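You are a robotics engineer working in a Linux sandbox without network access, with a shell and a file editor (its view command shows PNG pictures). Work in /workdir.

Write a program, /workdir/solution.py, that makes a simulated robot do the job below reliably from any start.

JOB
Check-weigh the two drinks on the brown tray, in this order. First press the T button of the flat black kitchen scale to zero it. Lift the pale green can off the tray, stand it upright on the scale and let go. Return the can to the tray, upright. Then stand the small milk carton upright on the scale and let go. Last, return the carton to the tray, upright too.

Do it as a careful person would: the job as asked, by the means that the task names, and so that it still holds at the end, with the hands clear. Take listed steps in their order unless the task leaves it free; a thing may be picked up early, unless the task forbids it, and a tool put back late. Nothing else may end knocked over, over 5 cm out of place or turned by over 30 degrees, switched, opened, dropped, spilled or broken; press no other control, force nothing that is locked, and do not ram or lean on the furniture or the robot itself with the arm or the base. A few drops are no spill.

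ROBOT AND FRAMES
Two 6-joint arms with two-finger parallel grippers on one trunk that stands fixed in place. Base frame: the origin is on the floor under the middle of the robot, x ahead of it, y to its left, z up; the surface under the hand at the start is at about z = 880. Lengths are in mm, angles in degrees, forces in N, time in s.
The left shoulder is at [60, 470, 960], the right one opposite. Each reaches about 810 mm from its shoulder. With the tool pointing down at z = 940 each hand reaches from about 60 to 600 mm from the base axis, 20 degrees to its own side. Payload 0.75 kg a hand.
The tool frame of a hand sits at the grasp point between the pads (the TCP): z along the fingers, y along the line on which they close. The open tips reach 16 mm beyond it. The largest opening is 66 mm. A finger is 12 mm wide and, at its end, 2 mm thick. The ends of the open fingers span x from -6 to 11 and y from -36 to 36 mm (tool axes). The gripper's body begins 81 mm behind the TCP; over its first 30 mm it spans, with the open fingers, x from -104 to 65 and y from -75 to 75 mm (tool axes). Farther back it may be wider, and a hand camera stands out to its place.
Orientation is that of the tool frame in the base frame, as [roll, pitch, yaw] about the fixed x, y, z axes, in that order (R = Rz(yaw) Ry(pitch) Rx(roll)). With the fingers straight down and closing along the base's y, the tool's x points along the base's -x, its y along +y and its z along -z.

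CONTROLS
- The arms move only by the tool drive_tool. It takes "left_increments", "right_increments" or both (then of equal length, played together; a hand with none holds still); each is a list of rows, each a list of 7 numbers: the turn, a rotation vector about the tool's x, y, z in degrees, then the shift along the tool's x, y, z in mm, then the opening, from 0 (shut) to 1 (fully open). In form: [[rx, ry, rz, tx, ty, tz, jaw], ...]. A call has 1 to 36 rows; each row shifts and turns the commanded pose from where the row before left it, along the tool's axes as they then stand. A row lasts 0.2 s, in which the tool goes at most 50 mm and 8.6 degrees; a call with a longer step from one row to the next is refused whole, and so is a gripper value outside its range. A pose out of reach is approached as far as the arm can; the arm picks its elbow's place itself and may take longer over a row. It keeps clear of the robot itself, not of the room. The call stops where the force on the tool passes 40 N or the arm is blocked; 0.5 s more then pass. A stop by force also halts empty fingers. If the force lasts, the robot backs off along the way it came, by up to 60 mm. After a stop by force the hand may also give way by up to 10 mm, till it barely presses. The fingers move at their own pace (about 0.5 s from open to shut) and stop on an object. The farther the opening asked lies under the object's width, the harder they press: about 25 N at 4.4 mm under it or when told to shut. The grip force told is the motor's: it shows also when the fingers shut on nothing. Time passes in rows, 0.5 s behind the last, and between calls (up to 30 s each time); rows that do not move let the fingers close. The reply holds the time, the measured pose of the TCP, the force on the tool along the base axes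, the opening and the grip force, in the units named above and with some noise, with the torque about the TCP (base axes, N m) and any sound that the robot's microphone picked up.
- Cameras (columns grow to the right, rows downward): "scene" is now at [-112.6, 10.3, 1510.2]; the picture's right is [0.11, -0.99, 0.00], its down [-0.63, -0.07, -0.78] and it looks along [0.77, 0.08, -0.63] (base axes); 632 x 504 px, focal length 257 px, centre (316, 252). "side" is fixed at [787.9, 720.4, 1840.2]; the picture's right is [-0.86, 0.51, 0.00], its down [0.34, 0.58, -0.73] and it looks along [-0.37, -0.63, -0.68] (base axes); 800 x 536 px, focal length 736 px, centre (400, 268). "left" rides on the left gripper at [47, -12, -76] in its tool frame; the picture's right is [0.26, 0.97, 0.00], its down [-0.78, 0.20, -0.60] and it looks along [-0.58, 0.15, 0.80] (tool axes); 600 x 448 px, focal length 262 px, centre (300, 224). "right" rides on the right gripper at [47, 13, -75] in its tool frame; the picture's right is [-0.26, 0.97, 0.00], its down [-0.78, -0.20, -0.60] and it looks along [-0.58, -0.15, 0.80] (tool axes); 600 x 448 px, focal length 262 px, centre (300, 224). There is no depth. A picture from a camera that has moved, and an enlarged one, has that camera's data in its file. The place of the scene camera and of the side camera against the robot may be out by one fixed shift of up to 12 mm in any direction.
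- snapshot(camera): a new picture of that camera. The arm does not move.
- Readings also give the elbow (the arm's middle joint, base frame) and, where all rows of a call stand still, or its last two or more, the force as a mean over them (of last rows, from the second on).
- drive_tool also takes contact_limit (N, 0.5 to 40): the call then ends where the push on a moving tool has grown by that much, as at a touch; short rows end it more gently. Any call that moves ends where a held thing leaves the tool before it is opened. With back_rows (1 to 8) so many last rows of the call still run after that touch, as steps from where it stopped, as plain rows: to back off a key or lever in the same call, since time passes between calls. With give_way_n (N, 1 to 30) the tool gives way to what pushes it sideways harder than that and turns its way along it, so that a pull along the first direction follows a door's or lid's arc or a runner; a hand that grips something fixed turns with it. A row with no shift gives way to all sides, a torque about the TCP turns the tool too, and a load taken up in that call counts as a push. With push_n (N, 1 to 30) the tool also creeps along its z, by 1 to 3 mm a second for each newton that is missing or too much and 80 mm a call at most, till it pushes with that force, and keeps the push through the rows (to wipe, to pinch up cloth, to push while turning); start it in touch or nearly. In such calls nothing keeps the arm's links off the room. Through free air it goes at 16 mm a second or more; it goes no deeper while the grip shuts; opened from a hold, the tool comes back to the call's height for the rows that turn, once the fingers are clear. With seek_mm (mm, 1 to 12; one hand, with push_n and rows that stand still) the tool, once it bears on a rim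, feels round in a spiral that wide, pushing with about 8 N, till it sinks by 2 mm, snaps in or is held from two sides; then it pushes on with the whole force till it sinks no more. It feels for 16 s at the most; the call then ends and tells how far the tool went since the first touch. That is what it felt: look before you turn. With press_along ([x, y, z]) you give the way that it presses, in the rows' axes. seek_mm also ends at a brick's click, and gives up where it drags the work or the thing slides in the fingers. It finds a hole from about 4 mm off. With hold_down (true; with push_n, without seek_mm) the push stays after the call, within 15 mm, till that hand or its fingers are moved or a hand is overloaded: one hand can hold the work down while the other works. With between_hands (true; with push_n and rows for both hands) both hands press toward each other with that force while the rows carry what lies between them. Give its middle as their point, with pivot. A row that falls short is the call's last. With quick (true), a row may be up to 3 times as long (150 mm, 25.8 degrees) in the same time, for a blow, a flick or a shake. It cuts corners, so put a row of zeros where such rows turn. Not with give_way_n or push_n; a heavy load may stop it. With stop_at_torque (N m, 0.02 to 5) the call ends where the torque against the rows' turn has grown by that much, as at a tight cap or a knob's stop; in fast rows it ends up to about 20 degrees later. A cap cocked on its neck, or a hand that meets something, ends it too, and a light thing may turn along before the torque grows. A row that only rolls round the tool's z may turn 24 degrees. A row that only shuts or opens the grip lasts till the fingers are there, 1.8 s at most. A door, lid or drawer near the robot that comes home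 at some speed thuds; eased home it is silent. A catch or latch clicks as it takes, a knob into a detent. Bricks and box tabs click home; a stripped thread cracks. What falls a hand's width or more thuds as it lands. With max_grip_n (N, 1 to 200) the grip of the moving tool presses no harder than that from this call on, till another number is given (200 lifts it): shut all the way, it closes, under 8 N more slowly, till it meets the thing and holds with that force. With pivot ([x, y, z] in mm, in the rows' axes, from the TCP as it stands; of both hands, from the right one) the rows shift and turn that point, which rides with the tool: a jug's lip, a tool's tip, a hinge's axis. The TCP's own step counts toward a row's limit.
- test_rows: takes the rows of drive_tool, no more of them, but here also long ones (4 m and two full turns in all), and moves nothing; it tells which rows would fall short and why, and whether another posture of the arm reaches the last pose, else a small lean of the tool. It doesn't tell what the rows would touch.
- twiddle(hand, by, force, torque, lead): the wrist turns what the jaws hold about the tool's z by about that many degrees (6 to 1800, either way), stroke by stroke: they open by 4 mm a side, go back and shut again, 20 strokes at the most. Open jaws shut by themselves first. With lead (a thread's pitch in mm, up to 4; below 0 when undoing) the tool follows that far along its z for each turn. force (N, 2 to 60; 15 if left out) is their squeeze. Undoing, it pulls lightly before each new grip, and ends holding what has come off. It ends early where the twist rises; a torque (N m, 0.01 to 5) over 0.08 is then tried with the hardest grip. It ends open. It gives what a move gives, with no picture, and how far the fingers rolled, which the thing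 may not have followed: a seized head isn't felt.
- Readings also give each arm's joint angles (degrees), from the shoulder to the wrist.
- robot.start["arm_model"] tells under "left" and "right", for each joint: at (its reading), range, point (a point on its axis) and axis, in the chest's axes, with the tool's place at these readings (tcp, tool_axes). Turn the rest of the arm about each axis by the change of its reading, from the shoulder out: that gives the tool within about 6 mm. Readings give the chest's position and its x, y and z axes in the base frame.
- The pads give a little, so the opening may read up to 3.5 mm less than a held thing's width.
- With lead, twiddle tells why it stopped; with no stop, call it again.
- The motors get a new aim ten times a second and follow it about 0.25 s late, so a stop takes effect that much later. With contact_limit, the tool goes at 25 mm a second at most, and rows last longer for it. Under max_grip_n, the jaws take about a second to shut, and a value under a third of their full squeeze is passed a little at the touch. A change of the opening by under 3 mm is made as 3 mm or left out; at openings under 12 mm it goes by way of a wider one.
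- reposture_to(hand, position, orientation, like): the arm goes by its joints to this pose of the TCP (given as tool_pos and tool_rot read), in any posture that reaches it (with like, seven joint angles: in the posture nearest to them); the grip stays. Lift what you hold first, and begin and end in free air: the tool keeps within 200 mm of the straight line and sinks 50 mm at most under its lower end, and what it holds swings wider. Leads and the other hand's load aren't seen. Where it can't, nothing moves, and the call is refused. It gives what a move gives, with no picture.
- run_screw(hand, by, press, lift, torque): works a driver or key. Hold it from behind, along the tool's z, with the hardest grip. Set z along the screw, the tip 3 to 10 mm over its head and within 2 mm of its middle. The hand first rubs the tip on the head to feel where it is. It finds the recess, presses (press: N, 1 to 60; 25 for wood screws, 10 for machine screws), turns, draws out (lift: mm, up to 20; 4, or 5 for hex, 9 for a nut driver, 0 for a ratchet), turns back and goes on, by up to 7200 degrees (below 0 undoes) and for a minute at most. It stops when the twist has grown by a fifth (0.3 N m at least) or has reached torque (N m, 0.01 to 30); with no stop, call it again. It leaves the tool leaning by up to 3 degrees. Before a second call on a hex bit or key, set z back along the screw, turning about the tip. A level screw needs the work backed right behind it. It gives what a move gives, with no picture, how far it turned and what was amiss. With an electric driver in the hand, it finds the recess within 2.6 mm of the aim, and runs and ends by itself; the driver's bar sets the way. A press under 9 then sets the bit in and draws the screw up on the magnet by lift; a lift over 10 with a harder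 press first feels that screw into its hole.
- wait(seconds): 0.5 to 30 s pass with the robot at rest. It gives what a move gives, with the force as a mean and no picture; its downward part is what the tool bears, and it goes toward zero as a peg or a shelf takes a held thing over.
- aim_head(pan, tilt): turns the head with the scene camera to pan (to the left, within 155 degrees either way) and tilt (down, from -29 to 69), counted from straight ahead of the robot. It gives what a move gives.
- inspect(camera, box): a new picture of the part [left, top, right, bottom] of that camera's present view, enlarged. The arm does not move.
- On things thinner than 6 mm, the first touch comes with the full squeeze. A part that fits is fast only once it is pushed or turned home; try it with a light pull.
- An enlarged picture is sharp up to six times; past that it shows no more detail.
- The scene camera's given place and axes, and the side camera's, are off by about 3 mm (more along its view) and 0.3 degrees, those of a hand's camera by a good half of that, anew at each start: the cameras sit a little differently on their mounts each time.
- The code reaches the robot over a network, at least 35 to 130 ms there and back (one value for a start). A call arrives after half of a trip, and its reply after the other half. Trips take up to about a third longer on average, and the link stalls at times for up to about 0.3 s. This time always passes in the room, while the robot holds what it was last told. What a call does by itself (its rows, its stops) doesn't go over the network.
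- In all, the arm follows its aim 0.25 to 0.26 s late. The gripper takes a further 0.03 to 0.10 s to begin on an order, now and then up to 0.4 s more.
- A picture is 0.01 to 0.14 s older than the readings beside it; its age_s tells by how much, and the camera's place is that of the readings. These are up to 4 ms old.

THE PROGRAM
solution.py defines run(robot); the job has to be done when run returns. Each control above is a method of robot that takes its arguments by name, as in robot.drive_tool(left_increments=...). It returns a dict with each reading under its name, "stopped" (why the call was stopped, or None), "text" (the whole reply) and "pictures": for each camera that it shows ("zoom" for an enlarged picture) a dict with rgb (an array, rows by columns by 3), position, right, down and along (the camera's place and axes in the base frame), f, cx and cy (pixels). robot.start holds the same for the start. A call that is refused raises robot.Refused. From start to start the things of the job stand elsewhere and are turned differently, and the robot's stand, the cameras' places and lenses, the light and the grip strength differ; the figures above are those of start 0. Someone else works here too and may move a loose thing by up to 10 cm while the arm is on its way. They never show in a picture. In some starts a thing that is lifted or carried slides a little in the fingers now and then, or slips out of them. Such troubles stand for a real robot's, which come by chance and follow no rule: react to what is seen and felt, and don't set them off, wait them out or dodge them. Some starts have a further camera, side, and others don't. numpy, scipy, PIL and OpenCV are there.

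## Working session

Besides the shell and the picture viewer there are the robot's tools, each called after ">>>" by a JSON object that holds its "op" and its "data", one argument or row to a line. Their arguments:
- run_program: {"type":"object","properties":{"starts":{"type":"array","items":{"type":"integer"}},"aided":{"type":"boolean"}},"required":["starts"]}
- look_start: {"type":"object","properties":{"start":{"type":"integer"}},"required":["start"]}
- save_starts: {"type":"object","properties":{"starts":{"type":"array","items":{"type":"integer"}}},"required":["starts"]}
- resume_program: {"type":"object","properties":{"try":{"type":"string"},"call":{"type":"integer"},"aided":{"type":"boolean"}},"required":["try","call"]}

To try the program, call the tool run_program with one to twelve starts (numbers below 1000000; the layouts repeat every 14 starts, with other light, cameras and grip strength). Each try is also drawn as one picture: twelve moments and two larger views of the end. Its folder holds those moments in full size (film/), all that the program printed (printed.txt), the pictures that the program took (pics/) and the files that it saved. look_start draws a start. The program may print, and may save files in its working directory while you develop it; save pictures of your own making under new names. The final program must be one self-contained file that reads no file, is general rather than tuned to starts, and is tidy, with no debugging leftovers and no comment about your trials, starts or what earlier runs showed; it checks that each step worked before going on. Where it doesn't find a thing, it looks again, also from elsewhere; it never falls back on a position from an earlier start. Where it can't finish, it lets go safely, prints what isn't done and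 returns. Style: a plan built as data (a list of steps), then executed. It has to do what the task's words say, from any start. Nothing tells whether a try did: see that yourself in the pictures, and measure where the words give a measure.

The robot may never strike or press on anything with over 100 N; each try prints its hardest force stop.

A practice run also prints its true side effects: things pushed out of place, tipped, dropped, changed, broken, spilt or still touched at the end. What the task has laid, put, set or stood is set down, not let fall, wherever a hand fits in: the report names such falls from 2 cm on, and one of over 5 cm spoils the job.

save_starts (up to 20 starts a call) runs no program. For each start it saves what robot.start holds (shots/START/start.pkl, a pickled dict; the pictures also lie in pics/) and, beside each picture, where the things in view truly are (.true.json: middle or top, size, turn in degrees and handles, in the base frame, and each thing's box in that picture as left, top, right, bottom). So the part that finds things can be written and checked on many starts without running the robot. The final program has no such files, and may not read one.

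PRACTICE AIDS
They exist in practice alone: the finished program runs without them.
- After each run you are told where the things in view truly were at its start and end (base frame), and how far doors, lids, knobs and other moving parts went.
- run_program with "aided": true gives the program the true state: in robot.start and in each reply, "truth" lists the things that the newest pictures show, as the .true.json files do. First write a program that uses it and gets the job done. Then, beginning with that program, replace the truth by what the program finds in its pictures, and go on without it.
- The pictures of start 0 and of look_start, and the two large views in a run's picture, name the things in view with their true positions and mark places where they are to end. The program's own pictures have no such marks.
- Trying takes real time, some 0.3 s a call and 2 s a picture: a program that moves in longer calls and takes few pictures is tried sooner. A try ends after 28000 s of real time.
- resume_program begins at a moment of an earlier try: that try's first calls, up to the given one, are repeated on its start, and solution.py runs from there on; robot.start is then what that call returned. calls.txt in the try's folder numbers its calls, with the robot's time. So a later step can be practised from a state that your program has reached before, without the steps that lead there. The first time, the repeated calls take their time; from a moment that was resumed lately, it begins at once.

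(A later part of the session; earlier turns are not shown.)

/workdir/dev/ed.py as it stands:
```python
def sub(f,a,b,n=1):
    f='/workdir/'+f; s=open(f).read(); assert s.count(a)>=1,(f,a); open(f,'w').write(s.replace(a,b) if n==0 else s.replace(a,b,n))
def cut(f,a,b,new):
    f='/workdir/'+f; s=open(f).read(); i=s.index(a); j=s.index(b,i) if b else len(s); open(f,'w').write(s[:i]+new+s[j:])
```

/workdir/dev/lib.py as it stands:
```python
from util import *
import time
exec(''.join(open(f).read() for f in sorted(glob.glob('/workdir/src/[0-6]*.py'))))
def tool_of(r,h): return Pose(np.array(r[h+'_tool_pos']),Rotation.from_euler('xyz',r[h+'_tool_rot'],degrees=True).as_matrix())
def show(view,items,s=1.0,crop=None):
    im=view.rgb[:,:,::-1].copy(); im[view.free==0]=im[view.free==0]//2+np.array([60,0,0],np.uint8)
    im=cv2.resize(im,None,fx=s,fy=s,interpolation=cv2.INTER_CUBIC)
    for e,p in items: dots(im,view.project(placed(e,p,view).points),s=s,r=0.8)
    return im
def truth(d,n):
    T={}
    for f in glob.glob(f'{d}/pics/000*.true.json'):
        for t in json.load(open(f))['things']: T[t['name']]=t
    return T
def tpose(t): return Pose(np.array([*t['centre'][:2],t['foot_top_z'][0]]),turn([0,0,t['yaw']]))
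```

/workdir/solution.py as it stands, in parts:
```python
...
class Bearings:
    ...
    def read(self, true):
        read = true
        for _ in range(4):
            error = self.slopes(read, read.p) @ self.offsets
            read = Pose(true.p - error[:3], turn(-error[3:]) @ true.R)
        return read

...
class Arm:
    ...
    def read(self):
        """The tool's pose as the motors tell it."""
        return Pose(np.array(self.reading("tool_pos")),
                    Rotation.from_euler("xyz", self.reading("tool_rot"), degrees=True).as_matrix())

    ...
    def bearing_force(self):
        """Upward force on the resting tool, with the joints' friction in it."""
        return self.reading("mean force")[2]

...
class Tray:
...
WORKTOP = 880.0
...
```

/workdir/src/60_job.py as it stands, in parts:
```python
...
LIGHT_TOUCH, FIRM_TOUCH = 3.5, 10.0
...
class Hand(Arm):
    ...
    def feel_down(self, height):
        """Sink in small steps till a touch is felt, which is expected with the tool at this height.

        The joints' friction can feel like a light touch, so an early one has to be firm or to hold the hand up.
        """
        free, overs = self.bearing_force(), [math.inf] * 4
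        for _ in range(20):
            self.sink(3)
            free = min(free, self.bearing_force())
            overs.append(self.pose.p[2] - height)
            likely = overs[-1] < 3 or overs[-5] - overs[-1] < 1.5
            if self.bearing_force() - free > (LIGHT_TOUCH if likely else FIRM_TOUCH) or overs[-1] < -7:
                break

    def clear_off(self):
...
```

>>> {"op": "run_program", "data": {
  "starts": [235,236,237,238,239,240,241,242,243,244,245,246]
}}

```text
start 235: the program ran to its end; ended at 493 s after 366 calls; force stops 0; side effects: none; picture: runs/029_start235/film.png
truly, at the start (base frame, mm): kitchen scale tare button middle [393.0, -222.0, 899.0], slid to -0.0 (shut 0.0, open 2.0); empty soda can middle [480.0, 120.0, 945.0], turned -90.0 degrees; kitchen scale middle [459.0, -144.0, 889.0], turned -73.0 degrees; mess tray middle [480.0, 170.0, 890.0], turned 0.0 degrees; chocolate milk carton middle [480.0, 250.0, 933.0], turned -90.0 degrees
truly, at the end (base frame, mm): kitchen scale tare button middle [344.0, -240.0, 899.0], slid to -0.0 (shut 0.0, open 2.0); empty soda can middle [485.0, 105.0, 945.0], turned -103.0 degrees; kitchen scale middle [406.0, -158.0, 889.0], turned -70.0 degrees; mess tray middle [480.0, 170.0, 890.0], turned 0.0 degrees; chocolate milk carton middle [453.0, 237.0, 933.0], turned -82.0 degrees; orange middle [366.0, -610.0, 921.0], turned -101.0 degrees; orange middle [354.0, -685.0, 918.0], turned -39.0 degrees; orange middle [440.0, -628.0, 919.0], turned -52.0 degrees
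truly, parts that move: kitchen scale tare button slides from 0 (shut) to 2 (open) mm: -0 at the start, -0 to 2 on the way, -0 at the end; bread bin lid turns from 0 (shut) to 78 (open) degrees: -0 at the start, -0 to -0 on the way, -0 at the end; third island back left drawer slides from 0 (shut) to 260 (open) mm: 0 at the start, 0 to 0 on the way, 0 at the end
Trying again: the right hand does not see the scale where it was.

start 236: the program ran to its end; ended at 565 s after 427 calls; force stops 0; side effects: none; picture: runs/029_start236/film.png
truly, at the start (base frame, mm): kitchen scale tare button middle [557.0, -240.0, 899.0], slid to -0.0 (shut 0.0, open 2.0); empty soda can middle [530.0, 120.0, 945.0], turned -90.0 degrees; kitchen scale middle [472.0, -184.0, 889.0], turned 24.0 degrees; mess tray middle [530.0, 170.0, 890.0], turned 0.0 degrees; chocolate milk carton middle [530.0, 250.0, 933.0], turned -90.0 degrees; orange middle [404.0, -685.0, 918.0], turned -39.0 degrees; orange middle [406.0, -782.0, 920.0], turned -171.0 degrees; orange middle [416.0, -609.0, 921.0], turned -101.0 degrees; orange middle [386.0, -854.0, 919.0], turned 124.0 degrees; orange middle [501.0, -708.0, 919.0], turned 135.0 degrees; orange crate middle [490.0, -770.0, 935.0], turned -94.0 degrees; orange middle [490.0, -628.0, 919.0], turned -52.0 degrees; orange middle [503.0, -780.0, 920.0], turned 53.0 degrees; orange middle [490.0, -865.0, 920.0], turned -141.0 degrees; orange middle [390.0, -940.0, 921.0], turned -107.0 degrees; orange middle [593.0, -617.0, 921.0], turned 125.0 degrees
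truly, at the end (base frame, mm): kitchen scale tare button middle [557.0, -240.0, 899.0], slid to -0.0 (shut 0.0, open 2.0); empty soda can middle [414.0, 110.0, 945.0], turned -126.0 degrees; kitchen scale middle [472.0, -184.0, 889.0], turned 24.0 degrees; mess tray middle [530.0, 170.0, 890.0], turned 0.0 degrees; chocolate milk carton middle [412.0, 232.0, 933.0], turned -84.0 degrees; orange middle [416.0, -609.0, 921.0], turned -101.0 degrees; orange middle [404.0, -685.0, 918.0], turned -39.0 degrees; orange middle [490.0, -628.0, 919.0], turned -52.0 degrees
truly, parts that move: kitchen scale tare button slides from 0 (shut) to 2 (open) mm: -0 at the start, -0 to 2 on the way, -0 at the end; third island back left drawer slides from 0 (shut) to 260 (open) mm: 0 at the start, 0 to 0 on the way, 0 at the end; bread bin lid turns from 0 (shut) to 78 (open) degrees: -0 at the start, -0 to -0 on the way, -0 at the end
Trying again: the left hand does not see the can where it was.

start 237: the program ran to its end; ended at 520 s after 378 calls; force stops 0; side effects: none; picture: runs/029_start237/film.png
truly, at the start (base frame, mm): kitchen scale tare button middle [340.0, -243.0, 899.0], slid to -0.0 (shut 0.0, open 2.0); empty soda can middle [480.0, 20.0, 945.0], turned -90.0 degrees; kitchen scale middle [442.0, -252.0, 889.0], turned -128.0 degrees; mess tray middle [480.0, 70.0, 890.0], turned 0.0 degrees; chocolate milk carton middle [480.0, 150.0, 933.0], turned -90.0 degrees
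truly, at the end (base frame, mm): kitchen scale tare button middle [416.0, -190.0, 899.0], slid to -0.0 (shut 0.0, open 2.0); empty soda can middle [483.0, 25.0, 945.0], turned -90.0 degrees; kitchen scale middle [518.0, -196.0, 889.0], turned -126.0 degrees; mess tray middle [480.0, 70.0, 890.0], turned 0.0 degrees; chocolate milk carton middle [364.0, 116.0, 933.0], turned -119.0 degrees; salad spinner crank middle [284.0, 700.0, 947.0], turned to 0.0 degrees (shut 0.0, open 360.0); orange middle [366.0, -709.0, 921.0], turned -101.0 degrees
truly, parts that move: kitchen scale tare button slides from 0 (shut) to 2 (open) mm: -0 at the start, -0 to 2 on the way, -0 at the end; salad spinner crank turns from 0 (shut) to 360 (open) degrees: 0 at the start, 0 to 0 on the way, 0 at the end; third island back left drawer slides from 0 (shut) to 260 (open) mm: 0 at the start, 0 to 0 on the way, 0 at the end; bread bin lid turns from 0 (shut) to 78 (open) degrees: -0 at the start, -0 to -0 on the way, -0 at the end
Trying again: the right hand does not see the scale where it was.

start 238: the program ran to its end; ended at 472 s after 363 calls; force stops 0; side effects: none; picture: runs/029_start238/film.png
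truly, at the start (base frame, mm): kitchen scale tare button middle [359.0, -286.0, 899.0], slid to -0.0 (shut 0.0, open 2.0); empty soda can middle [480.0, 70.0, 945.0], turned -90.0 degrees; kitchen scale middle [375.0, -185.0, 889.0], turned -42.0 degrees; mess tray middle [480.0, 120.0, 890.0], turned 0.0 degrees; chocolate milk carton middle [480.0, 200.0, 933.0], turned -90.0 degrees
truly, at the end (base frame, mm): kitchen scale tare button middle [359.0, -286.0, 899.0], slid to -0.0 (shut 0.0, open 2.0); empty soda can middle [448.0, 53.0, 945.0], turned -109.0 degrees; kitchen scale middle [375.0, -185.0, 889.0], turned -42.0 degrees; mess tray middle [480.0, 120.0, 890.0], turned 0.0 degrees; chocolate milk carton middle [468.0, 185.0, 933.0], turned -101.0 degrees; orange middle [366.0, -659.0, 921.0], turned -101.0 degrees; salad spinner crank middle [284.0, 750.0, 947.0], turned to 0.0 degrees (shut 0.0, open 360.0); orange middle [440.0, -678.0, 919.0], turned -52.0 degrees; orange middle [354.0, -735.0, 918.0], turned -39.0 degrees
truly, parts that move: kitchen scale tare button slides from 0 (shut) to 2 (open) mm: -0 at the start, -0 to 2 on the way, -0 at the end; salad spinner crank turns from 0 (shut) to 360 (open) degrees: 0 at the start, 0 to 0 on the way, 0 at the end; third island back left drawer slides from 0 (shut) to 260 (open) mm: 0 at the start, 0 to 0 on the way, 0 at the end

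start 239: the program ran to its end; ended at 465 s after 352 calls; force stops 0; side effects: none; picture: runs/029_start239/film.png
truly, at the start (base frame, mm): kitchen scale tare button middle [436.0, -251.0, 899.0], slid to -0.0 (shut 0.0, open 2.0); empty soda can middle [480.0, 120.0, 945.0], turned -90.0 degrees; kitchen scale middle [374.0, -170.0, 889.0], turned 5.0 degrees; mess tray middle [480.0, 170.0, 890.0], turned 0.0 degrees; chocolate milk carton middle [480.0, 250.0, 933.0], turned -90.0 degrees; orange middle [354.0, -685.0, 918.0], turned -39.0 degrees; orange middle [356.0, -782.0, 920.0], turned -171.0 degrees; orange middle [366.0, -610.0, 921.0], turned -101.0 degrees; orange middle [451.0, -708.0, 919.0], turned 135.0 degrees; orange crate middle [440.0, -770.0, 935.0], turned -94.0 degrees; orange middle [440.0, -628.0, 919.0], turned -52.0 degrees; orange middle [453.0, -780.0, 920.0], turned 53.0 degrees; orange middle [335.0, -854.0, 919.0], turned 124.0 degrees; orange middle [440.0, -865.0, 920.0], turned -141.0 degrees; orange middle [542.0, -617.0, 921.0], turned 125.0 degrees; orange middle [340.0, -941.0, 921.0], turned -107.0 degrees
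truly, at the end (base frame, mm): kitchen scale tare button middle [436.0, -251.0, 899.0], slid to -0.0 (shut 0.0, open 2.0); empty soda can middle [480.0, 104.0, 945.0], turned -107.0 degrees; kitchen scale middle [374.0, -170.0, 889.0], turned 5.0 degrees; mess tray middle [480.0, 170.0, 890.0], turned 0.0 degrees; chocolate milk carton middle [481.0, 230.0, 933.0], turned -96.0 degrees; orange middle [366.0, -610.0, 921.0], turned -101.0 degrees; orange middle [440.0, -628.0, 919.0], turned -52.0 degrees; orange middle [354.0, -685.0, 918.0], turned -39.0 degrees
truly, parts that move: kitchen scale tare button slides from 0 (shut) to 2 (open) mm: -0 at the start, -0 to 2 on the way, -0 at the end; third island back left drawer slides from 0 (shut) to 260 (open) mm: 0 at the start, 0 to 0 on the way, 0 at the end; bread bin lid turns from 0 (shut) to 78 (open) degrees: -0 at the start, -0 to -0 on the way, -0 at the end

start 240: the program ran to its end; ended at 644 s after 426 calls; force stops 0; side effects: none; picture: runs/029_start240/film.png
truly, at the start (base frame, mm): kitchen scale tare button middle [543.0, -273.0, 899.0], slid to -0.0 (shut 0.0, open 2.0); empty soda can middle [480.0, 120.0, 945.0], turned -90.0 degrees; kitchen scale middle [477.0, -195.0, 889.0], turned 8.0 degrees; mess tray middle [480.0, 170.0, 890.0], turned 0.0 degrees; chocolate milk carton middle [480.0, 250.0, 933.0], turned -90.0 degrees; orange middle [354.0, -685.0, 918.0], turned -39.0 degrees; orange middle [356.0, -782.0, 920.0], turned -171.0 degrees; orange middle [366.0, -610.0, 921.0], turned -101.0 degrees; orange middle [451.0, -708.0, 919.0], turned 135.0 degrees; orange crate middle [440.0, -770.0, 935.0], turned -94.0 degrees; orange middle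 [335.0, -854.0, 919.0], turned 124.0 degrees; orange middle [453.0, -780.0, 920.0], turned 53.0 degrees; orange middle [440.0, -628.0, 919.0], turned -52.0 degrees; orange middle [440.0, -865.0, 920.0], turned -141.0 degrees; orange middle [340.0, -941.0, 921.0], turned -107.0 degrees; orange middle [542.0, -617.0, 921.0], turned 125.0 degrees
truly, at the end (base frame, mm): kitchen scale tare button middle [543.0, -273.0, 899.0], slid to -0.0 (shut 0.0, open 2.0); empty soda can middle [358.0, 103.0, 945.0], turned -139.0 degrees; kitchen scale middle [477.0, -195.0, 889.0], turned 8.0 degrees; mess tray middle [480.0, 170.0, 890.0], turned 0.0 degrees; chocolate milk carton middle [597.0, 101.0, 933.0], turned -73.0 degrees; orange middle [366.0, -610.0, 921.0], turned -101.0 degrees; orange middle [354.0, -685.0, 918.0], turned -39.0 degrees; orange middle [440.0, -628.0, 919.0], turned -52.0 degrees
truly, parts that move: kitchen scale tare button slides from 0 (shut) to 2 (open) mm: -0 at the start, -0 to 2 on the way, -0 at the end; third island back left drawer slides from 0 (shut) to 260 (open) mm: 0 at the start, 0 to 0 on the way, 0 at the end; bread bin lid turns from 0 (shut) to 78 (open) degrees: -0 at the start, -0 to -0 on the way, -0 at the end; scale platter slides from -1 (shut) to 16 (open) mm: -0 at the start, -0 to -0 on the way, -0 at the end
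Trying again: a finger has landed on the carton.

start 241: the program ran to its end; ended at 549 s after 409 calls; force stops 0; side effects: none; picture: runs/029_start241/film.png
truly, at the start (base frame, mm): kitchen scale tare button middle [463.0, -124.0, 899.0], slid to -0.0 (shut 0.0, open 2.0); empty soda can middle [480.0, 20.0, 945.0], turned -90.0 degrees; kitchen scale middle [384.0, -189.0, 889.0], turned 97.0 degrees; mess tray middle [480.0, 70.0, 890.0], turned 0.0 degrees; chocolate milk carton middle [480.0, 150.0, 933.0], turned -90.0 degrees; orange middle [366.0, -710.0, 921.0], turned -101.0 degrees; orange middle [354.0, -785.0, 918.0], turned -39.0 degrees; orange middle [440.0, -728.0, 919.0], turned -52.0 degrees; orange middle [356.0, -882.0, 920.0], turned -171.0 degrees; orange middle [451.0, -808.0, 919.0], turned 135.0 degrees; orange crate middle [440.0, -870.0, 935.0], turned -94.0 degrees; orange middle [453.0, -880.0, 920.0], turned 53.0 degrees; orange middle [542.0, -717.0, 921.0], turned 125.0 degrees; orange middle [335.0, -954.0, 919.0], turned 124.0 degrees; orange middle [440.0, -965.0, 920.0], turned -141.0 degrees; third island back left drawer middle [395.0, -675.0, 724.0], slid to 0.0 (shut 0.0, open 260.0)
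truly, at the end (base frame, mm): kitchen scale tare button middle [463.0, -124.0, 899.0], slid to -0.0 (shut 0.0, open 2.0); empty soda can middle [483.0, 22.0, 945.0], turned -93.0 degrees; kitchen scale middle [384.0, -189.0, 889.0], turned 97.0 degrees; mess tray middle [480.0, 70.0, 890.0], turned 0.0 degrees; chocolate milk carton middle [465.0, 136.0, 933.0], turned -90.0 degrees; salad spinner crank middle [284.0, 700.0, 947.0], turned to 0.0 degrees (shut 0.0, open 360.0); orange middle [366.0, -710.0, 921.0], turned -101.0 degrees
truly, parts that move: kitchen scale tare button slides from 0 (shut) to 2 (open) mm: -0 at the start, -0 to 2 on the way, -0 at the end; third island back left drawer slides from 0 (shut) to 260 (open) mm: 0 at the start, 0 to 0 on the way, 0 at the end; salad spinner crank turns from 0 (shut) to 360 (open) degrees: 0 at the start, 0 to 0 on the way, 0 at the end

start 242: the program ran to its end; ended at 466 s after 337 calls; force stops 0; side effects: none; picture: runs/029_start242/film.png
truly, at the start (base frame, mm): kitchen scale tare button middle [345.0, -69.0, 899.0], slid to -0.0 (shut 0.0, open 2.0); empty soda can middle [480.0, 120.0, 945.0], turned -90.0 degrees; kitchen scale middle [392.0, -160.0, 889.0], turned 175.0 degrees; mess tray middle [480.0, 170.0, 890.0], turned 0.0 degrees; chocolate milk carton middle [480.0, 250.0, 933.0], turned -90.0 degrees
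truly, at the end (base frame, mm): kitchen scale tare button middle [356.0, 0.0, 899.0], slid to -0.0 (shut 0.0, open 2.0); empty soda can middle [463.0, 105.0, 945.0], turned -107.0 degrees; kitchen scale middle [407.0, -89.0, 889.0], turned 177.0 degrees; mess tray middle [480.0, 170.0, 890.0], turned 0.0 degrees; chocolate milk carton middle [446.0, 239.0, 933.0], turned -95.0 degrees; orange middle [366.0, -610.0, 921.0], turned -101.0 degrees; orange middle [440.0, -628.0, 919.0], turned -52.0 degrees; orange middle [354.0, -685.0, 918.0], turned -39.0 degrees
truly, parts that move: kitchen scale tare button slides from 0 (shut) to 2 (open) mm: -0 at the start, -0 to 2 on the way, -0 at the end; third island back left drawer slides from 0 (shut) to 260 (open) mm: 0 at the start, 0 to 0 on the way, 0 at the end
Trying again: the right hand does not see the scale where it was.

start 243: the program ran to its end; ended at 426 s after 315 calls; force stops 0; side effects: none; picture: runs/029_start243/film.png
truly, at the start (base frame, mm): kitchen scale tare button middle [357.0, -57.0, 899.0], slid to -0.0 (shut 0.0, open 2.0); empty soda can middle [480.0, 70.0, 945.0], turned -90.0 degrees; kitchen scale middle [413.0, -142.0, 889.0], turned -179.0 degrees; mess tray middle [480.0, 120.0, 890.0], turned 0.0 degrees; chocolate milk carton middle [480.0, 200.0, 933.0], turned -90.0 degrees
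truly, at the end (base frame, mm): kitchen scale tare button middle [357.0, -57.0, 899.0], slid to -0.0 (shut 0.0, open 2.0); empty soda can middle [467.0, 55.0, 945.0], turned -54.0 degrees; kitchen scale middle [413.0, -142.0, 889.0], turned -179.0 degrees; mess tray middle [480.0, 120.0, 890.0], turned 0.0 degrees; chocolate milk carton middle [469.0, 186.0, 933.0], turned -99.0 degrees; orange middle [366.0, -660.0, 921.0], turned -101.0 degrees; salad spinner crank middle [284.0, 750.0, 947.0], turned to 0.0 degrees (shut 0.0, open 360.0); orange middle [440.0, -678.0, 919.0], turned -52.0 degrees; orange middle [354.0, -735.0, 918.0], turned -39.0 degrees
truly, parts that move: kitchen scale tare button slides from 0 (shut) to 2 (open) mm: -0 at the start, -0 to 2 on the way, -0 at the end; salad spinner crank turns from 0 (shut) to 360 (open) degrees: 0 at the start, 0 to 0 on the way, 0 at the end

start 244: the program ran to its end; ended at 648 s after 443 calls; force stops 0; side effects: none; picture: runs/029_start244/film.png
truly, at the start (base frame, mm): kitchen scale tare button middle [386.0, -205.0, 899.0], slid to -0.0 (shut 0.0, open 2.0); empty soda can middle [530.0, 120.0, 945.0], turned -90.0 degrees; kitchen scale middle [483.0, -172.0, 889.0], turned -104.0 degrees; mess tray middle [530.0, 170.0, 890.0], turned 0.0 degrees; chocolate milk carton middle [530.0, 250.0, 933.0], turned -90.0 degrees
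truly, at the end (base frame, mm): kitchen scale tare button middle [387.0, -205.0, 899.0], slid to -0.0 (shut 0.0, open 2.0); empty soda can middle [422.0, 105.0, 945.0], turned -148.0 degrees; kitchen scale middle [483.0, -172.0, 889.0], turned -104.0 degrees; mess tray middle [530.0, 170.0, 890.0], turned 0.0 degrees; chocolate milk carton middle [416.0, 236.0, 933.0], turned -86.0 degrees; orange middle [416.0, -610.0, 921.0], turned -101.0 degrees; orange middle [404.0, -685.0, 918.0], turned -39.0 degrees; orange middle [490.0, -628.0, 919.0], turned -52.0 degrees
truly, parts that move: kitchen scale tare button slides from 0 (shut) to 2 (open) mm: -0 at the start, -0 to 2 on the way, -0 at the end; third island back left drawer slides from 0 (shut) to 260 (open) mm: 0 at the start, 0 to 0 on the way, 0 at the end; bread bin lid turns from 0 (shut) to 78 (open) degrees: -0 at the start, -0 to -0 on the way, -0 at the end; scale platter slides from -1 (shut) to 16 (open) mm: -0 at the start, -0 to -0 on the way, -0 at the end

start 245: the program ran to its end; ended at 471 s after 362 calls; force stops 0; side effects: none; picture: runs/029_start245/film.png
truly, at the start (base frame, mm): kitchen scale tare button middle [445.0, -101.0, 899.0], slid to -0.0 (shut 0.0, open 2.0); empty soda can middle [480.0, 20.0, 945.0], turned -90.0 degrees; kitchen scale middle [478.0, -197.0, 889.0], turned 166.0 degrees; mess tray middle [480.0, 70.0, 890.0], turned 0.0 degrees; chocolate milk carton middle [480.0, 150.0, 933.0], turned -90.0 degrees
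truly, at the end (base frame, mm): kitchen scale tare button middle [445.0, -101.0, 899.0], slid to -0.0 (shut 0.0, open 2.0); empty soda can middle [481.0, 22.0, 945.0], turned -93.0 degrees; kitchen scale middle [478.0, -197.0, 889.0], turned 166.0 degrees; mess tray middle [480.0, 70.0, 890.0], turned 0.0 degrees; chocolate milk carton middle [360.0, 115.0, 933.0], turned -118.0 degrees; salad spinner crank middle [284.0, 700.0, 947.0], turned to 0.0 degrees (shut 0.0, open 360.0); orange middle [366.0, -710.0, 921.0], turned -101.0 degrees
truly, parts that move: kitchen scale tare button slides from 0 (shut) to 2 (open) mm: -0 at the start, -0 to 2 on the way, -0 at the end; salad spinner crank turns from 0 (shut) to 360 (open) degrees: 0 at the start, 0 to 0 on the way, 0 at the end; bread bin lid turns from 0 (shut) to 78 (open) degrees: -0 at the start, -0 to -0 on the way, -0 at the end

start 246: the program ran to its end; ended at 482 s after 330 calls; force stops 0; side effects: none; picture: runs/029_start246/film.png
truly, at the start (base frame, mm): kitchen scale tare button middle [338.0, -125.0, 899.0], slid to -0.0 (shut 0.0, open 2.0); empty soda can middle [480.0, 120.0, 945.0], turned -90.0 degrees; kitchen scale middle [440.0, -114.0, 889.0], turned -117.0 degrees; mess tray middle [480.0, 170.0, 890.0], turned 0.0 degrees; chocolate milk carton middle [480.0, 250.0, 933.0], turned -90.0 degrees
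truly, at the end (base frame, mm): kitchen scale tare button middle [338.0, -125.0, 899.0], slid to -0.0 (shut 0.0, open 2.0); empty soda can middle [482.0, 108.0, 945.0], turned -92.0 degrees; kitchen scale middle [440.0, -114.0, 889.0], turned -117.0 degrees; mess tray middle [480.0, 170.0, 890.0], turned 0.0 degrees; chocolate milk carton middle [448.0, 237.0, 933.0], turned -95.0 degrees; orange middle [366.0, -610.0, 921.0], turned -101.0 degrees; orange middle [440.0, -628.0, 919.0], turned -52.0 degrees; orange middle [354.0, -685.0, 918.0], turned -39.0 degrees
truly, parts that move: kitchen scale tare button slides from 0 (shut) to 2 (open) mm: -0 at the start, -0 to 2 on the way, -0 at the end; bread bin lid turns from 0 (shut) to 78 (open) degrees: -0 at the start, -0 to -0 on the way, -0 at the end
```

```bash
cd /workdir && python3 dev/summ.py runs/029_* | sed 's/\/None//g' | cut -c1-210
```

```text
029_start235   493 #366 {'carton': 0.58, 'scale': 0.63, 'can': 0.6, 'in': 0.52} clicks 1 
      ***    59 #40   sight FAIL scale 0.10 0.53 
      ***    59 #40 PRINT Trying again: the right hand does not see the scale where it was.
   can l-1/62 w58.2 -> k16 touch +4/13
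   can l-48/62 w57.8 -> k17 touch -3/9
   carton l1/48 w56.8 -> k26 touch +2/6
   carton l-63/48 w56.8 -> k25 touch -2/6
029_start236   564 #427 {'carton': 0.58, 'scale': 0.73, 'can': 0.59, 'in': 0.53} clicks 1 
   can l2/48
      ***    92 #57   sight FAIL can 0.21 0.43 
      ***    92 #57 PRINT Trying again: the left hand does not see the can where it was.
   can l-32/40 w59.8 -> k12 touch -1/6
   can r46/55 w58.1 -> k17 touch +1/6
   can r59/55 w57.7 -> k17 touch -3/6
   carton l1/62 w56.7 -> k36 touch -2/7
   carton l-47/62 w56.7 -> k28 touch +2/4
029_start237   520 #378 {'carton': 0.62, 'scale': 0.63, 'can': 0.61, 'in': 0.59} clicks 1 
      ***    62 #40   sight FAIL scale 0.07 0.36 
      ***    62 #40 PRINT Trying again: the right hand does not see the scale where it was.
   can r48/48 w58.8 -> k14 touch +1/4
   can r5/48 w59.2 -> k14 touch -1/9
   carton l1/48 w56.8 [SHIFT k8 t15 low 892 lean 1 w56.8] -> k16 touch -1/5
   carton r59/40 w56.8 -> k17 touch +2/4
   carton r28/40 w56.8 [SHIFT k6 t12 low 903 lean 5 w56.8] -> k23 touch +1/4
029_start238   472 #363 {'carton': 0.59, 'scale': 0.7, 'can': 0.61, 'in': 0.41} clicks 1 
   can r52/55 w58.2 -> k16 touch -0/6
   can r17/48 w58.2 [SHIFT k14 t35 low 895 lean -5 w56.4] -> k18 touch -7/6
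   carton l1/55 w56.8 [SHIFT k3 t7 low 884 lean -1 w56.0 POOR] [REGRIP k4 t15 low 884 lean -1 w57.0] -> k30
   carton l-54/55 w56.8 [SHIFT k15 t31 low 905 lean -1 w56.8] -> k27 touch +2/4
029_start239   465 #352 {'carton': 0.59, 'scale': 0.67, 'can': 0.58, 'in': 0.53} clicks 1 
   can l-1/55 w58.2 -> k18 touch -2/5
   can l-51/55 w58.4 -> k17 touch -1/6
   carton l1/48 w56.8 -> k27 touch +3/5
   carton l-52/48 w56.9 [SHIFT k20 t41 low 888 lean 2 w56.8] [REGRIP k21 t49 low 885 lean -0 w56.8] -> k29
029_start240   643 #426 {'carton': 0.6, 'scale': 0.73, 'can': 0.6, 'in': 0.51} clicks 1 
   can l-1/48 w59.5 -> k6 touch -0/6
   can r45/55 w58.6 -> k17 touch +0/6
   can r57/55 w58.9 [SHIFT k4 t10 low 900 lean -16 w57.9] -> k19 touch -5/7
   carton l-89/48 w57.0 -> k12 touch +0/4
   carton l-48/62 w57.0 -> k17 touch -2/9
   carton l-69/62
      ***   545 #359 PRINT Trying again: a finger has landed on the carton.
   carton l-67/62 w57.0 -> k17 touch -0/6
029_start241   549 #409 {'carton': 0.57, 'scale': 0.71, 'can': 0.64, 'in': 0.48} clicks 1 
   can r49/48 w58.6 -> k14 touch +0/5
   can r16/48 w58.9 -> k15 touch +0/9
   carton l1/55 w56.7 [SHIFT k4 t9 low 883 lean 0 w56.7 POOR] [REGRIP k5 t17 low 882 lean -2 w56.7] [SHIFT k6 t22 low 894 lean 2 w56.7 POOR] -> k8
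   carton l-1/55 w56.7 [SHIFT k7 t16 low 884 lean 2 w56.7 POOR] touch -0/5 [REGRIP k8 t24 low 883 lean -0 w56.7] [SHIFT k10 t32 low 903 lean 5 w56.7] [SHIFT k12 t40 low 882 lean 3 w54.8 POOR] [REGRIP k13 t47 lo
   carton l-54/55 w56.7 [SHIFT k5 t10 low 897 lean -1 w57.0 POOR] touch +1/4 [REGRIP k6 t17 low 898 lean 0 w56.7] -> k24
029_start242   466 #337 {'carton': 0.57, 'scale': 0.61, 'can': 0.58, 'in': 0.56} clicks 1 
      ***    60 #40   sight FAIL scale 0.36 0.26 
      ***    60 #40 PRINT Trying again: the right hand does not see the scale where it was.
   can l-0/48 w59.1 -> k14 touch -0/2
   can l-58/48 w59.1 -> k13 touch +1/7
   carton l1/48 w56.8 -> k25 touch -1/6
   carton l-46/48 w56.8 -> k24 touch +1/4
029_start243   426 #315 {'carton': 0.59, 'scale': 0.66, 'can': 0.56, 'in': 0.46} clicks 1 
   can r63/55 w58.5 -> k15 touch -1/6
   can r17/48 w58.9 -> k14 touch -2/4
   carton l1/48 w56.8 -> k24 touch +2/3
   carton l-48/48 w56.9 -> k23 touch -1/5
029_start244   647 #443 {'carton': 0.58, 'scale': 0.65, 'can': 0.61, 'in': 0.52} clicks 1 
   can l3/48 w59.6 -> k8 touch -1/6
   can r57/48 w59.0 -> k17 touch +2/5
   can r57/55 w58.0 -> k19 touch -2/6
   carton l1/48 w56.9 -> k12 touch -1/6
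   carton l-45/55 w57.1 -> k18 touch -1/7
   carton l-55/55 w56.9 [SHIFT k4 t11 low 898 lean 0 w56.9 POOR] [REGRIP k5 t20 low 898 lean 0 w57.1] -> k32
029_start245   471 #362 {'carton': 0.58, 'scale': 0.62, 'can': 0.64, 'in': 0.5} clicks 1 
   can r49/48 w58.3 -> k15 touch -1/7
   can r8/48 w59.1 -> k15 touch +1/4
   carton l0/48 w57.0 -> k12 touch -0/5
   carton r59/40 w56.7 [SHIFT k13 t26 low 905 lean -0 w56.7] -> k19 touch -1/6
   carton r20/40 w56.7 -> k21 touch +1/5
029_start246   481 #330 {'carton': 0.53, 'scale': 0.69, 'can': 0.66, 'in': 0.55} clicks 1 
   can l-1/55 w58.3 [SHIFT k13 t40 low 910 lean -7 w56.0] -> k15 touch -1/8
   can l-57/48 w59.4 -> k13 touch +1/6
   carton l1/48 w56.8 -> k24 touch -2/6
   carton l-57/48 w56.8 [SHIFT k3 t7 low 897 lean -0 w56.8 POOR] [REGRIP k4 t16 low 898 lean -1 w56.8] -> k25
```

```bash
cd /workdir && grep -B12 -A3 "finger has landed" runs/029_start240/trace.txt | cut -c1-230 | tail -18; grep -B3 "finger has landed" runs/026_start226/trace.txt | cut -c1-230
```

```text
  514 #344      follow l J1.0 out 508 dq [ -1.9 -18.1  12.9] err q [-0.01, -0.09, 0.93] cmd [-0.19, -1.49, -0.55] err [-0.5  0.9 -5.3] learnt [-0.52, -0.61]
  521 #349     low carton 0.30 1.00 [419.  111.9 884. ]
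  521 #349 survey tray [488. 169.] 0 0.62/1.00 | scale [ 487. -200.] 8 0.73/1.00 | carton [ 483. -166.] 21 0.62/1.00  | can [367. 103.] 0 0.64/1.00 
  521 #349 PRINT Done: stand the carton on the scale and let go.
  521 #349 take carton left az -69 62
  531 #351   sight left carton 0.64 0.75 vs exp [ 0.3  4.2 -0.4] yaw 21.8 
  534 #352      follow l J1.0 out 544 dq [1.4 7.6 2.7] err q [-0.04, 0.02, 0.07] cmd [-0.37, -1.32, -0.83] err [ 0.3 -0.  -0.1] learnt [-0.14, -0.51]
  534 #353   sight left carton 0.67 0.64 vs exp [-0.1 -1.2 -0. ] yaw 21.4 ('off', array([ 0.2,  0.2, -0.2,  1.6, -0. , -0.2,  3.8, -3.9,  1.7]))
  537 #354      follow l J1.0 out 573 dq [  0.8  10.6 -16.3] err q [-0.26, -0.2, 0.49] cmd [-0.35, -1.33, -0.86] err [ 1.8  2.3 -1.2] learnt [-0.14, -0.35]
  537 #355   sight left carton 0.70 0.66 vs exp [-0.7  0.5  0.6] yaw 21.4 
  541 #358   trim [-58.7  -1.2 -31.2] [0.  0.3 0.1] [ 53.  52.   0.  36.  27.  34. -30.]
  545 #359      follow l J1.0 out 573 dq [-0.1  1.5 10. ] err q [-0.27, -1.63, -0.89] cmd [-0.25, -1.25, -1.06] err [ 5.4 -0.2 30.5] learnt [-0.14, 0.13]
  545 #359 PRINT Trying again: a finger has landed on the carton.
  546 #360   jaws left 1.0 200 -> 65.9 0.1 
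  550 #361      follow l J1.0 out 563 dq [-0.1 -3.4 -8.8] err q [-0.12, 0.42, 0.41] cmd [-0.14, -1.01, -0.82] err [ 1.7  0.8 -8.7] learnt [-0.48, 0.13]
  557 #365 survey tray [488. 169.] 0 0.62/1.00 | scale [ 487. -200.] 8 0.73/1.00 | carton [ 484. -169.] 23 0.64/1.00  | can [367. 103.] 0 0.64/1.00 
  431 #285   sight left carton 0.65 0.62 vs exp [1.9 1.  0.2] yaw 0.4 
  431 #285   trim [-57.5  -0.8 -33.4] [2.6 0.5 1.4] [ 42.   0.   0. 122. -85.  34. 107.]
  435 #286      follow l J1.0 out 321 dq [0.9 9.8 3.4] err q [0.44, -2.82, -0.72] cmd [0.21, -0.85, -0.26] err [ 3.  -6.9 29.9] learnt [-0.31, -0.08]
  435 #286 PRINT Trying again: a finger has landed on the carton.
```

```bash
cd /workdir && for s in 238 240; do echo == $s; grep -v "follow\|low c\|glance" runs/029_start$s/trace.txt | grep -B2 -A22 "inhand can SHIFT" | cut -c1-150 | grep -v "survey\|PRINT\|sight\|take\|trim" | awk 'NR<=5 || /SHIFT|route|set down|sink|jaws/ || NR%4==0'; done; python3 dev/t26.py runs/029_start238 1 12 13 14 15 16 17 | tail -7 | cut -c1-130
```

```text
== 238
  204 #149    inhand can same fit 0.55 low 911 lean -1 held 912  w 57.6 6.3 f [-10. -17.  -4.] xy [397.  16.] firm
  206 #151    inhand can same fit 0.55 low 912 lean -1 held 913  w 57.6 5.8 f [-10. -18.  -3.] xy [398.  36.] firm
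  209 #153    inhand can SHIFT fit 0.46 low 895 lean -5 held 895  w 56.4 7.7 f [-10. -19.  -3.] xy [398.  56.] firm
  209 #153   new route 5 [453.5  55.2 884. ] tilt 43 upright 43
  213 #156    inhand can same fit 0.44 low 901 lean 1 held 902  w 56.4 7.4 f [-13. -22.  -5.] xy [398.  54.] firm
  221 #164    inhand can same fit 0.41 low 904 lean -3 held 905  w 56.4 7.7 f [-13. -18.  -3.] xy [453.  54.] firm
  221 #166 set down [453.5  55.2 884. ] az 53 tcp z 962.6 width 56.4 [54. 43.  0. 50. -2. 44.  0.]
  225 #168     sink z 966.8 f 6.0
  227 #169     sink z 963.8 f 6.3
  229 #170     sink z 960.7 f 6.6
  230 #171     sink z 957.9 f 6.5
  232 #172     sink z 956.8 f 9.0
  233 #173     sink z 955.6 f 10.4
  236 #175   jaws right 1.0 200 -> 66.0 0.0 
  267 #190   jaws left 0.5 14 -> 56.8 13.3 at [0.2 0.2 1.3] [-0.2  0.1  0.1]
== 240
  263 #173    inhand can same fit 0.51 low 912 lean 1 held 912  w 58.9 5.7 f [ 0.  0. -9.] xy [ 486. -193.] firm
  267 #177    inhand can same fit 0.52 low 911 lean -0 held 911  w 58.9 5.6 f [-10.  -7.  -1.] xy [ 487. -173.] firm
  269 #179    inhand can SHIFT fit 0.62 low 900 lean -16 held 900  w 57.9 7.4 f [-3. -3.  1.] xy [ 501. -134.] firm
  269 #179   new route 16 [371.9 102.7 884. ] tilt 39 upright 39
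  274 #182    inhand can same fit 0.62 low 913 lean 0 held 913  w 57.9 7.4 f [-15. -11.  -4.] xy [ 500. -135.] firm
  282 #190    inhand can same fit 0.64 low 910 lean 1 held 910  w 57.9 6.8 f [-10. -10.  -1.] xy [470. -85.] firm
  292 #198    inhand can same fit 0.63 low 913 lean -1 held 913  w 57.9 7.4 f [-13. -15.  -5.] xy [435. -17.] firm
  301 #206    inhand can same fit 0.70 low 913 lean -0 held 912  w 57.9 7.3 f [-13. -21.  -6.] xy [399.  54.] firm
  308 #214 set down [371.9 102.7 884. ] az 61 tcp z 965.8 width 57.9 [62. 45.  0. 42. -0. 56. -6.]
  314 #216     sink z 966.8 f 4.1
  316 #217     sink z 963.8 f 5.5
  318 #218     sink z 963.8 f 6.0
  319 #219     sink z 963.0 f 7.2
  321 #220     sink z 962.3 f 7.5
/178_right.png 0.54/0.57(-5 +0 -1°) inhand can same fit 0.55 low 911 lean -1 held 912  w 57.6 6.3 f [-10. -17.  -4.] xy [397.  16.
/180_right.png 0.55/0.58(-6 -0 -1°) inhand can same fit 0.55 low 912 lean -1 held 913  w 57.6 5.8 f [-10. -18.  -3.] xy [398.  36.
/182_right.png 0.46/0.65(-9 -6 -6°) inhand can SHIFT fit 0.46 low 895 lean -5 held 895  w 56.4 7.7 f [-10. -19.  -3.] xy [398.  56
/186_right.png 0.44/0.65(-9 -6 -6°) inhand can same fit 0.44 low 901 lean 1 held 902  w 56.4 7.4 f [-13. -22.  -5.] xy [398.  54.]
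/190_right.png 0.42/0.65(-9 -6 -6°) inhand can same fit 0.42 low 903 lean -3 held 903  w 56.4 8.1 f [-13. -18.  -2.] xy [416.  54.
/192_right.png 0.43/0.65(-9 -6 -6°) inhand can same fit 0.42 low 904 lean -3 held 905  w 56.4 8.2 f [-14. -18.  -3.] xy [435.  56.
/194_right.png 0.42/0.65(-9 -6 -6°) inhand can same fit 0.41 low 904 lean -3 held 905  w 56.4 7.7 f [-13. -18.  -3.] xy [453.  54.
```

View /workdir/v/a.png

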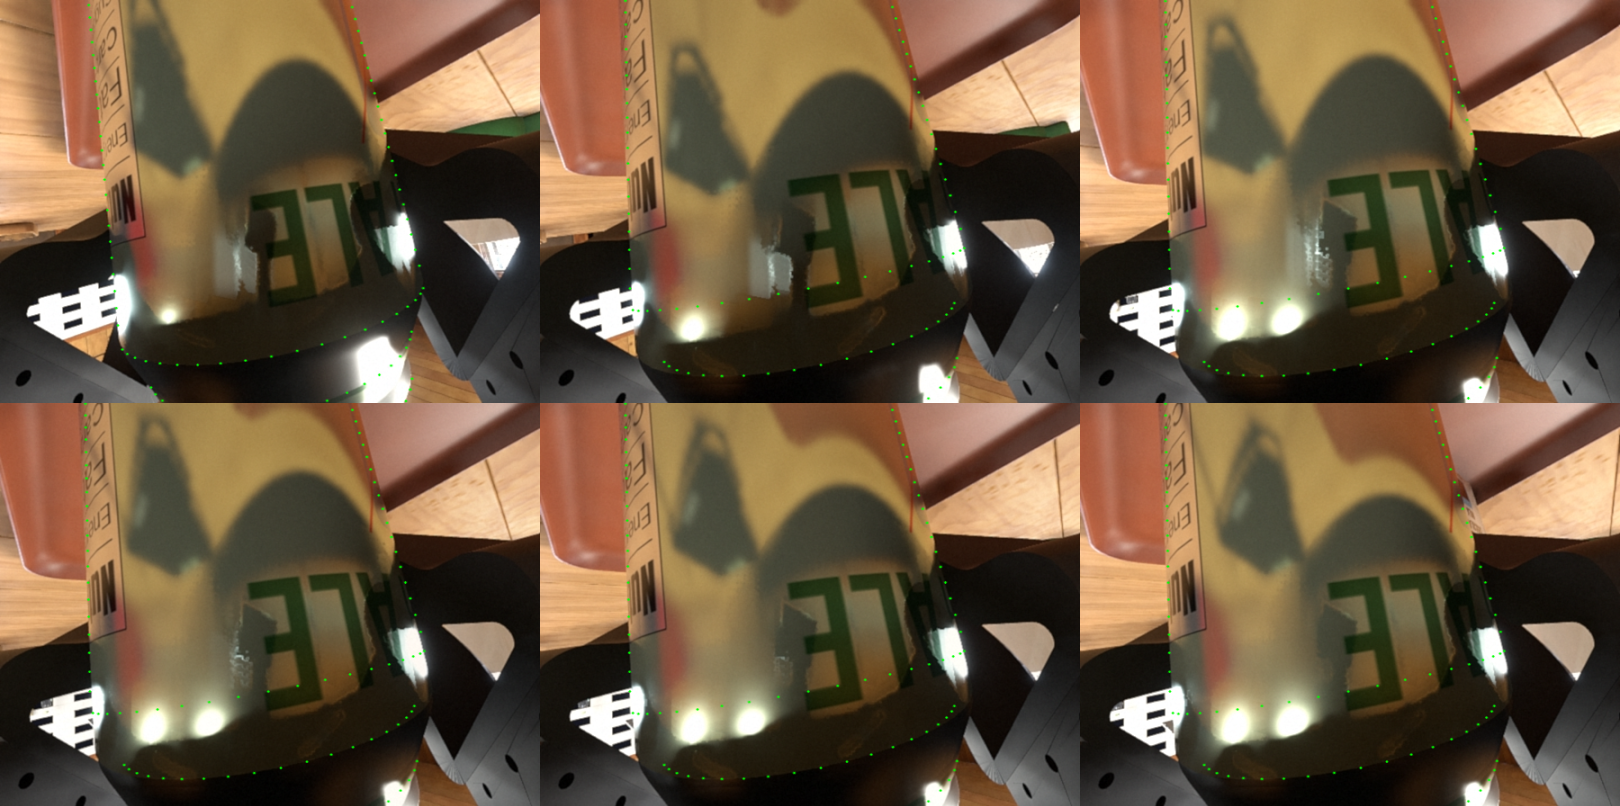

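```bash
cd /workdir && python3 - <<'E'
import sys; sys.path.insert(0,'dev')
from ed import *
f='src/60_job.py'
sub(f,'''            if self.bearing_force() - free > (LIGHT_TOUCH if likely else FIRM_TOUCH) or overs[-1] < -7:
                break
''','''            felt = self.bearing_force() - free > (LIGHT_TOUCH if likely else FIRM_TOUCH)
            if felt or overs[-1] < -15 or self.lowest < WORKTOP + Tray.height + 2:
                break
''')
E
./build.sh && cat build.sh && awk 'length>120' solution.py | wc -l && grep -n "open(\|import \|truth\|print(" solution.py && python3 -c "import ast;ast.parse(open('solution.py').read())" && ./build.sh dev
```

```text
#!/bin/bash
cd /workdir
if [ "$1" = dev ]; then cat src/*.py dev/trace.py > solution.py; else cat src/*.py > solution.py; fi
python3 -c "import solution"
0
5:import itertools
6:import math
7:from collections import namedtuple
9:import cv2
10:import numpy as np
11:from scipy.spatial.transform import Rotation
1417:                print(f"Trying again: {setback}.")
1605:                print(f"The {hand.hand} hand could not be cleared: {trouble}.")
1630:            print(f"Stopped: {trouble}. Not done: " + "; ".join(left.words for left in PLAN[number:]) + ".")
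1632:        print(f"Done: {step.words}.")
```

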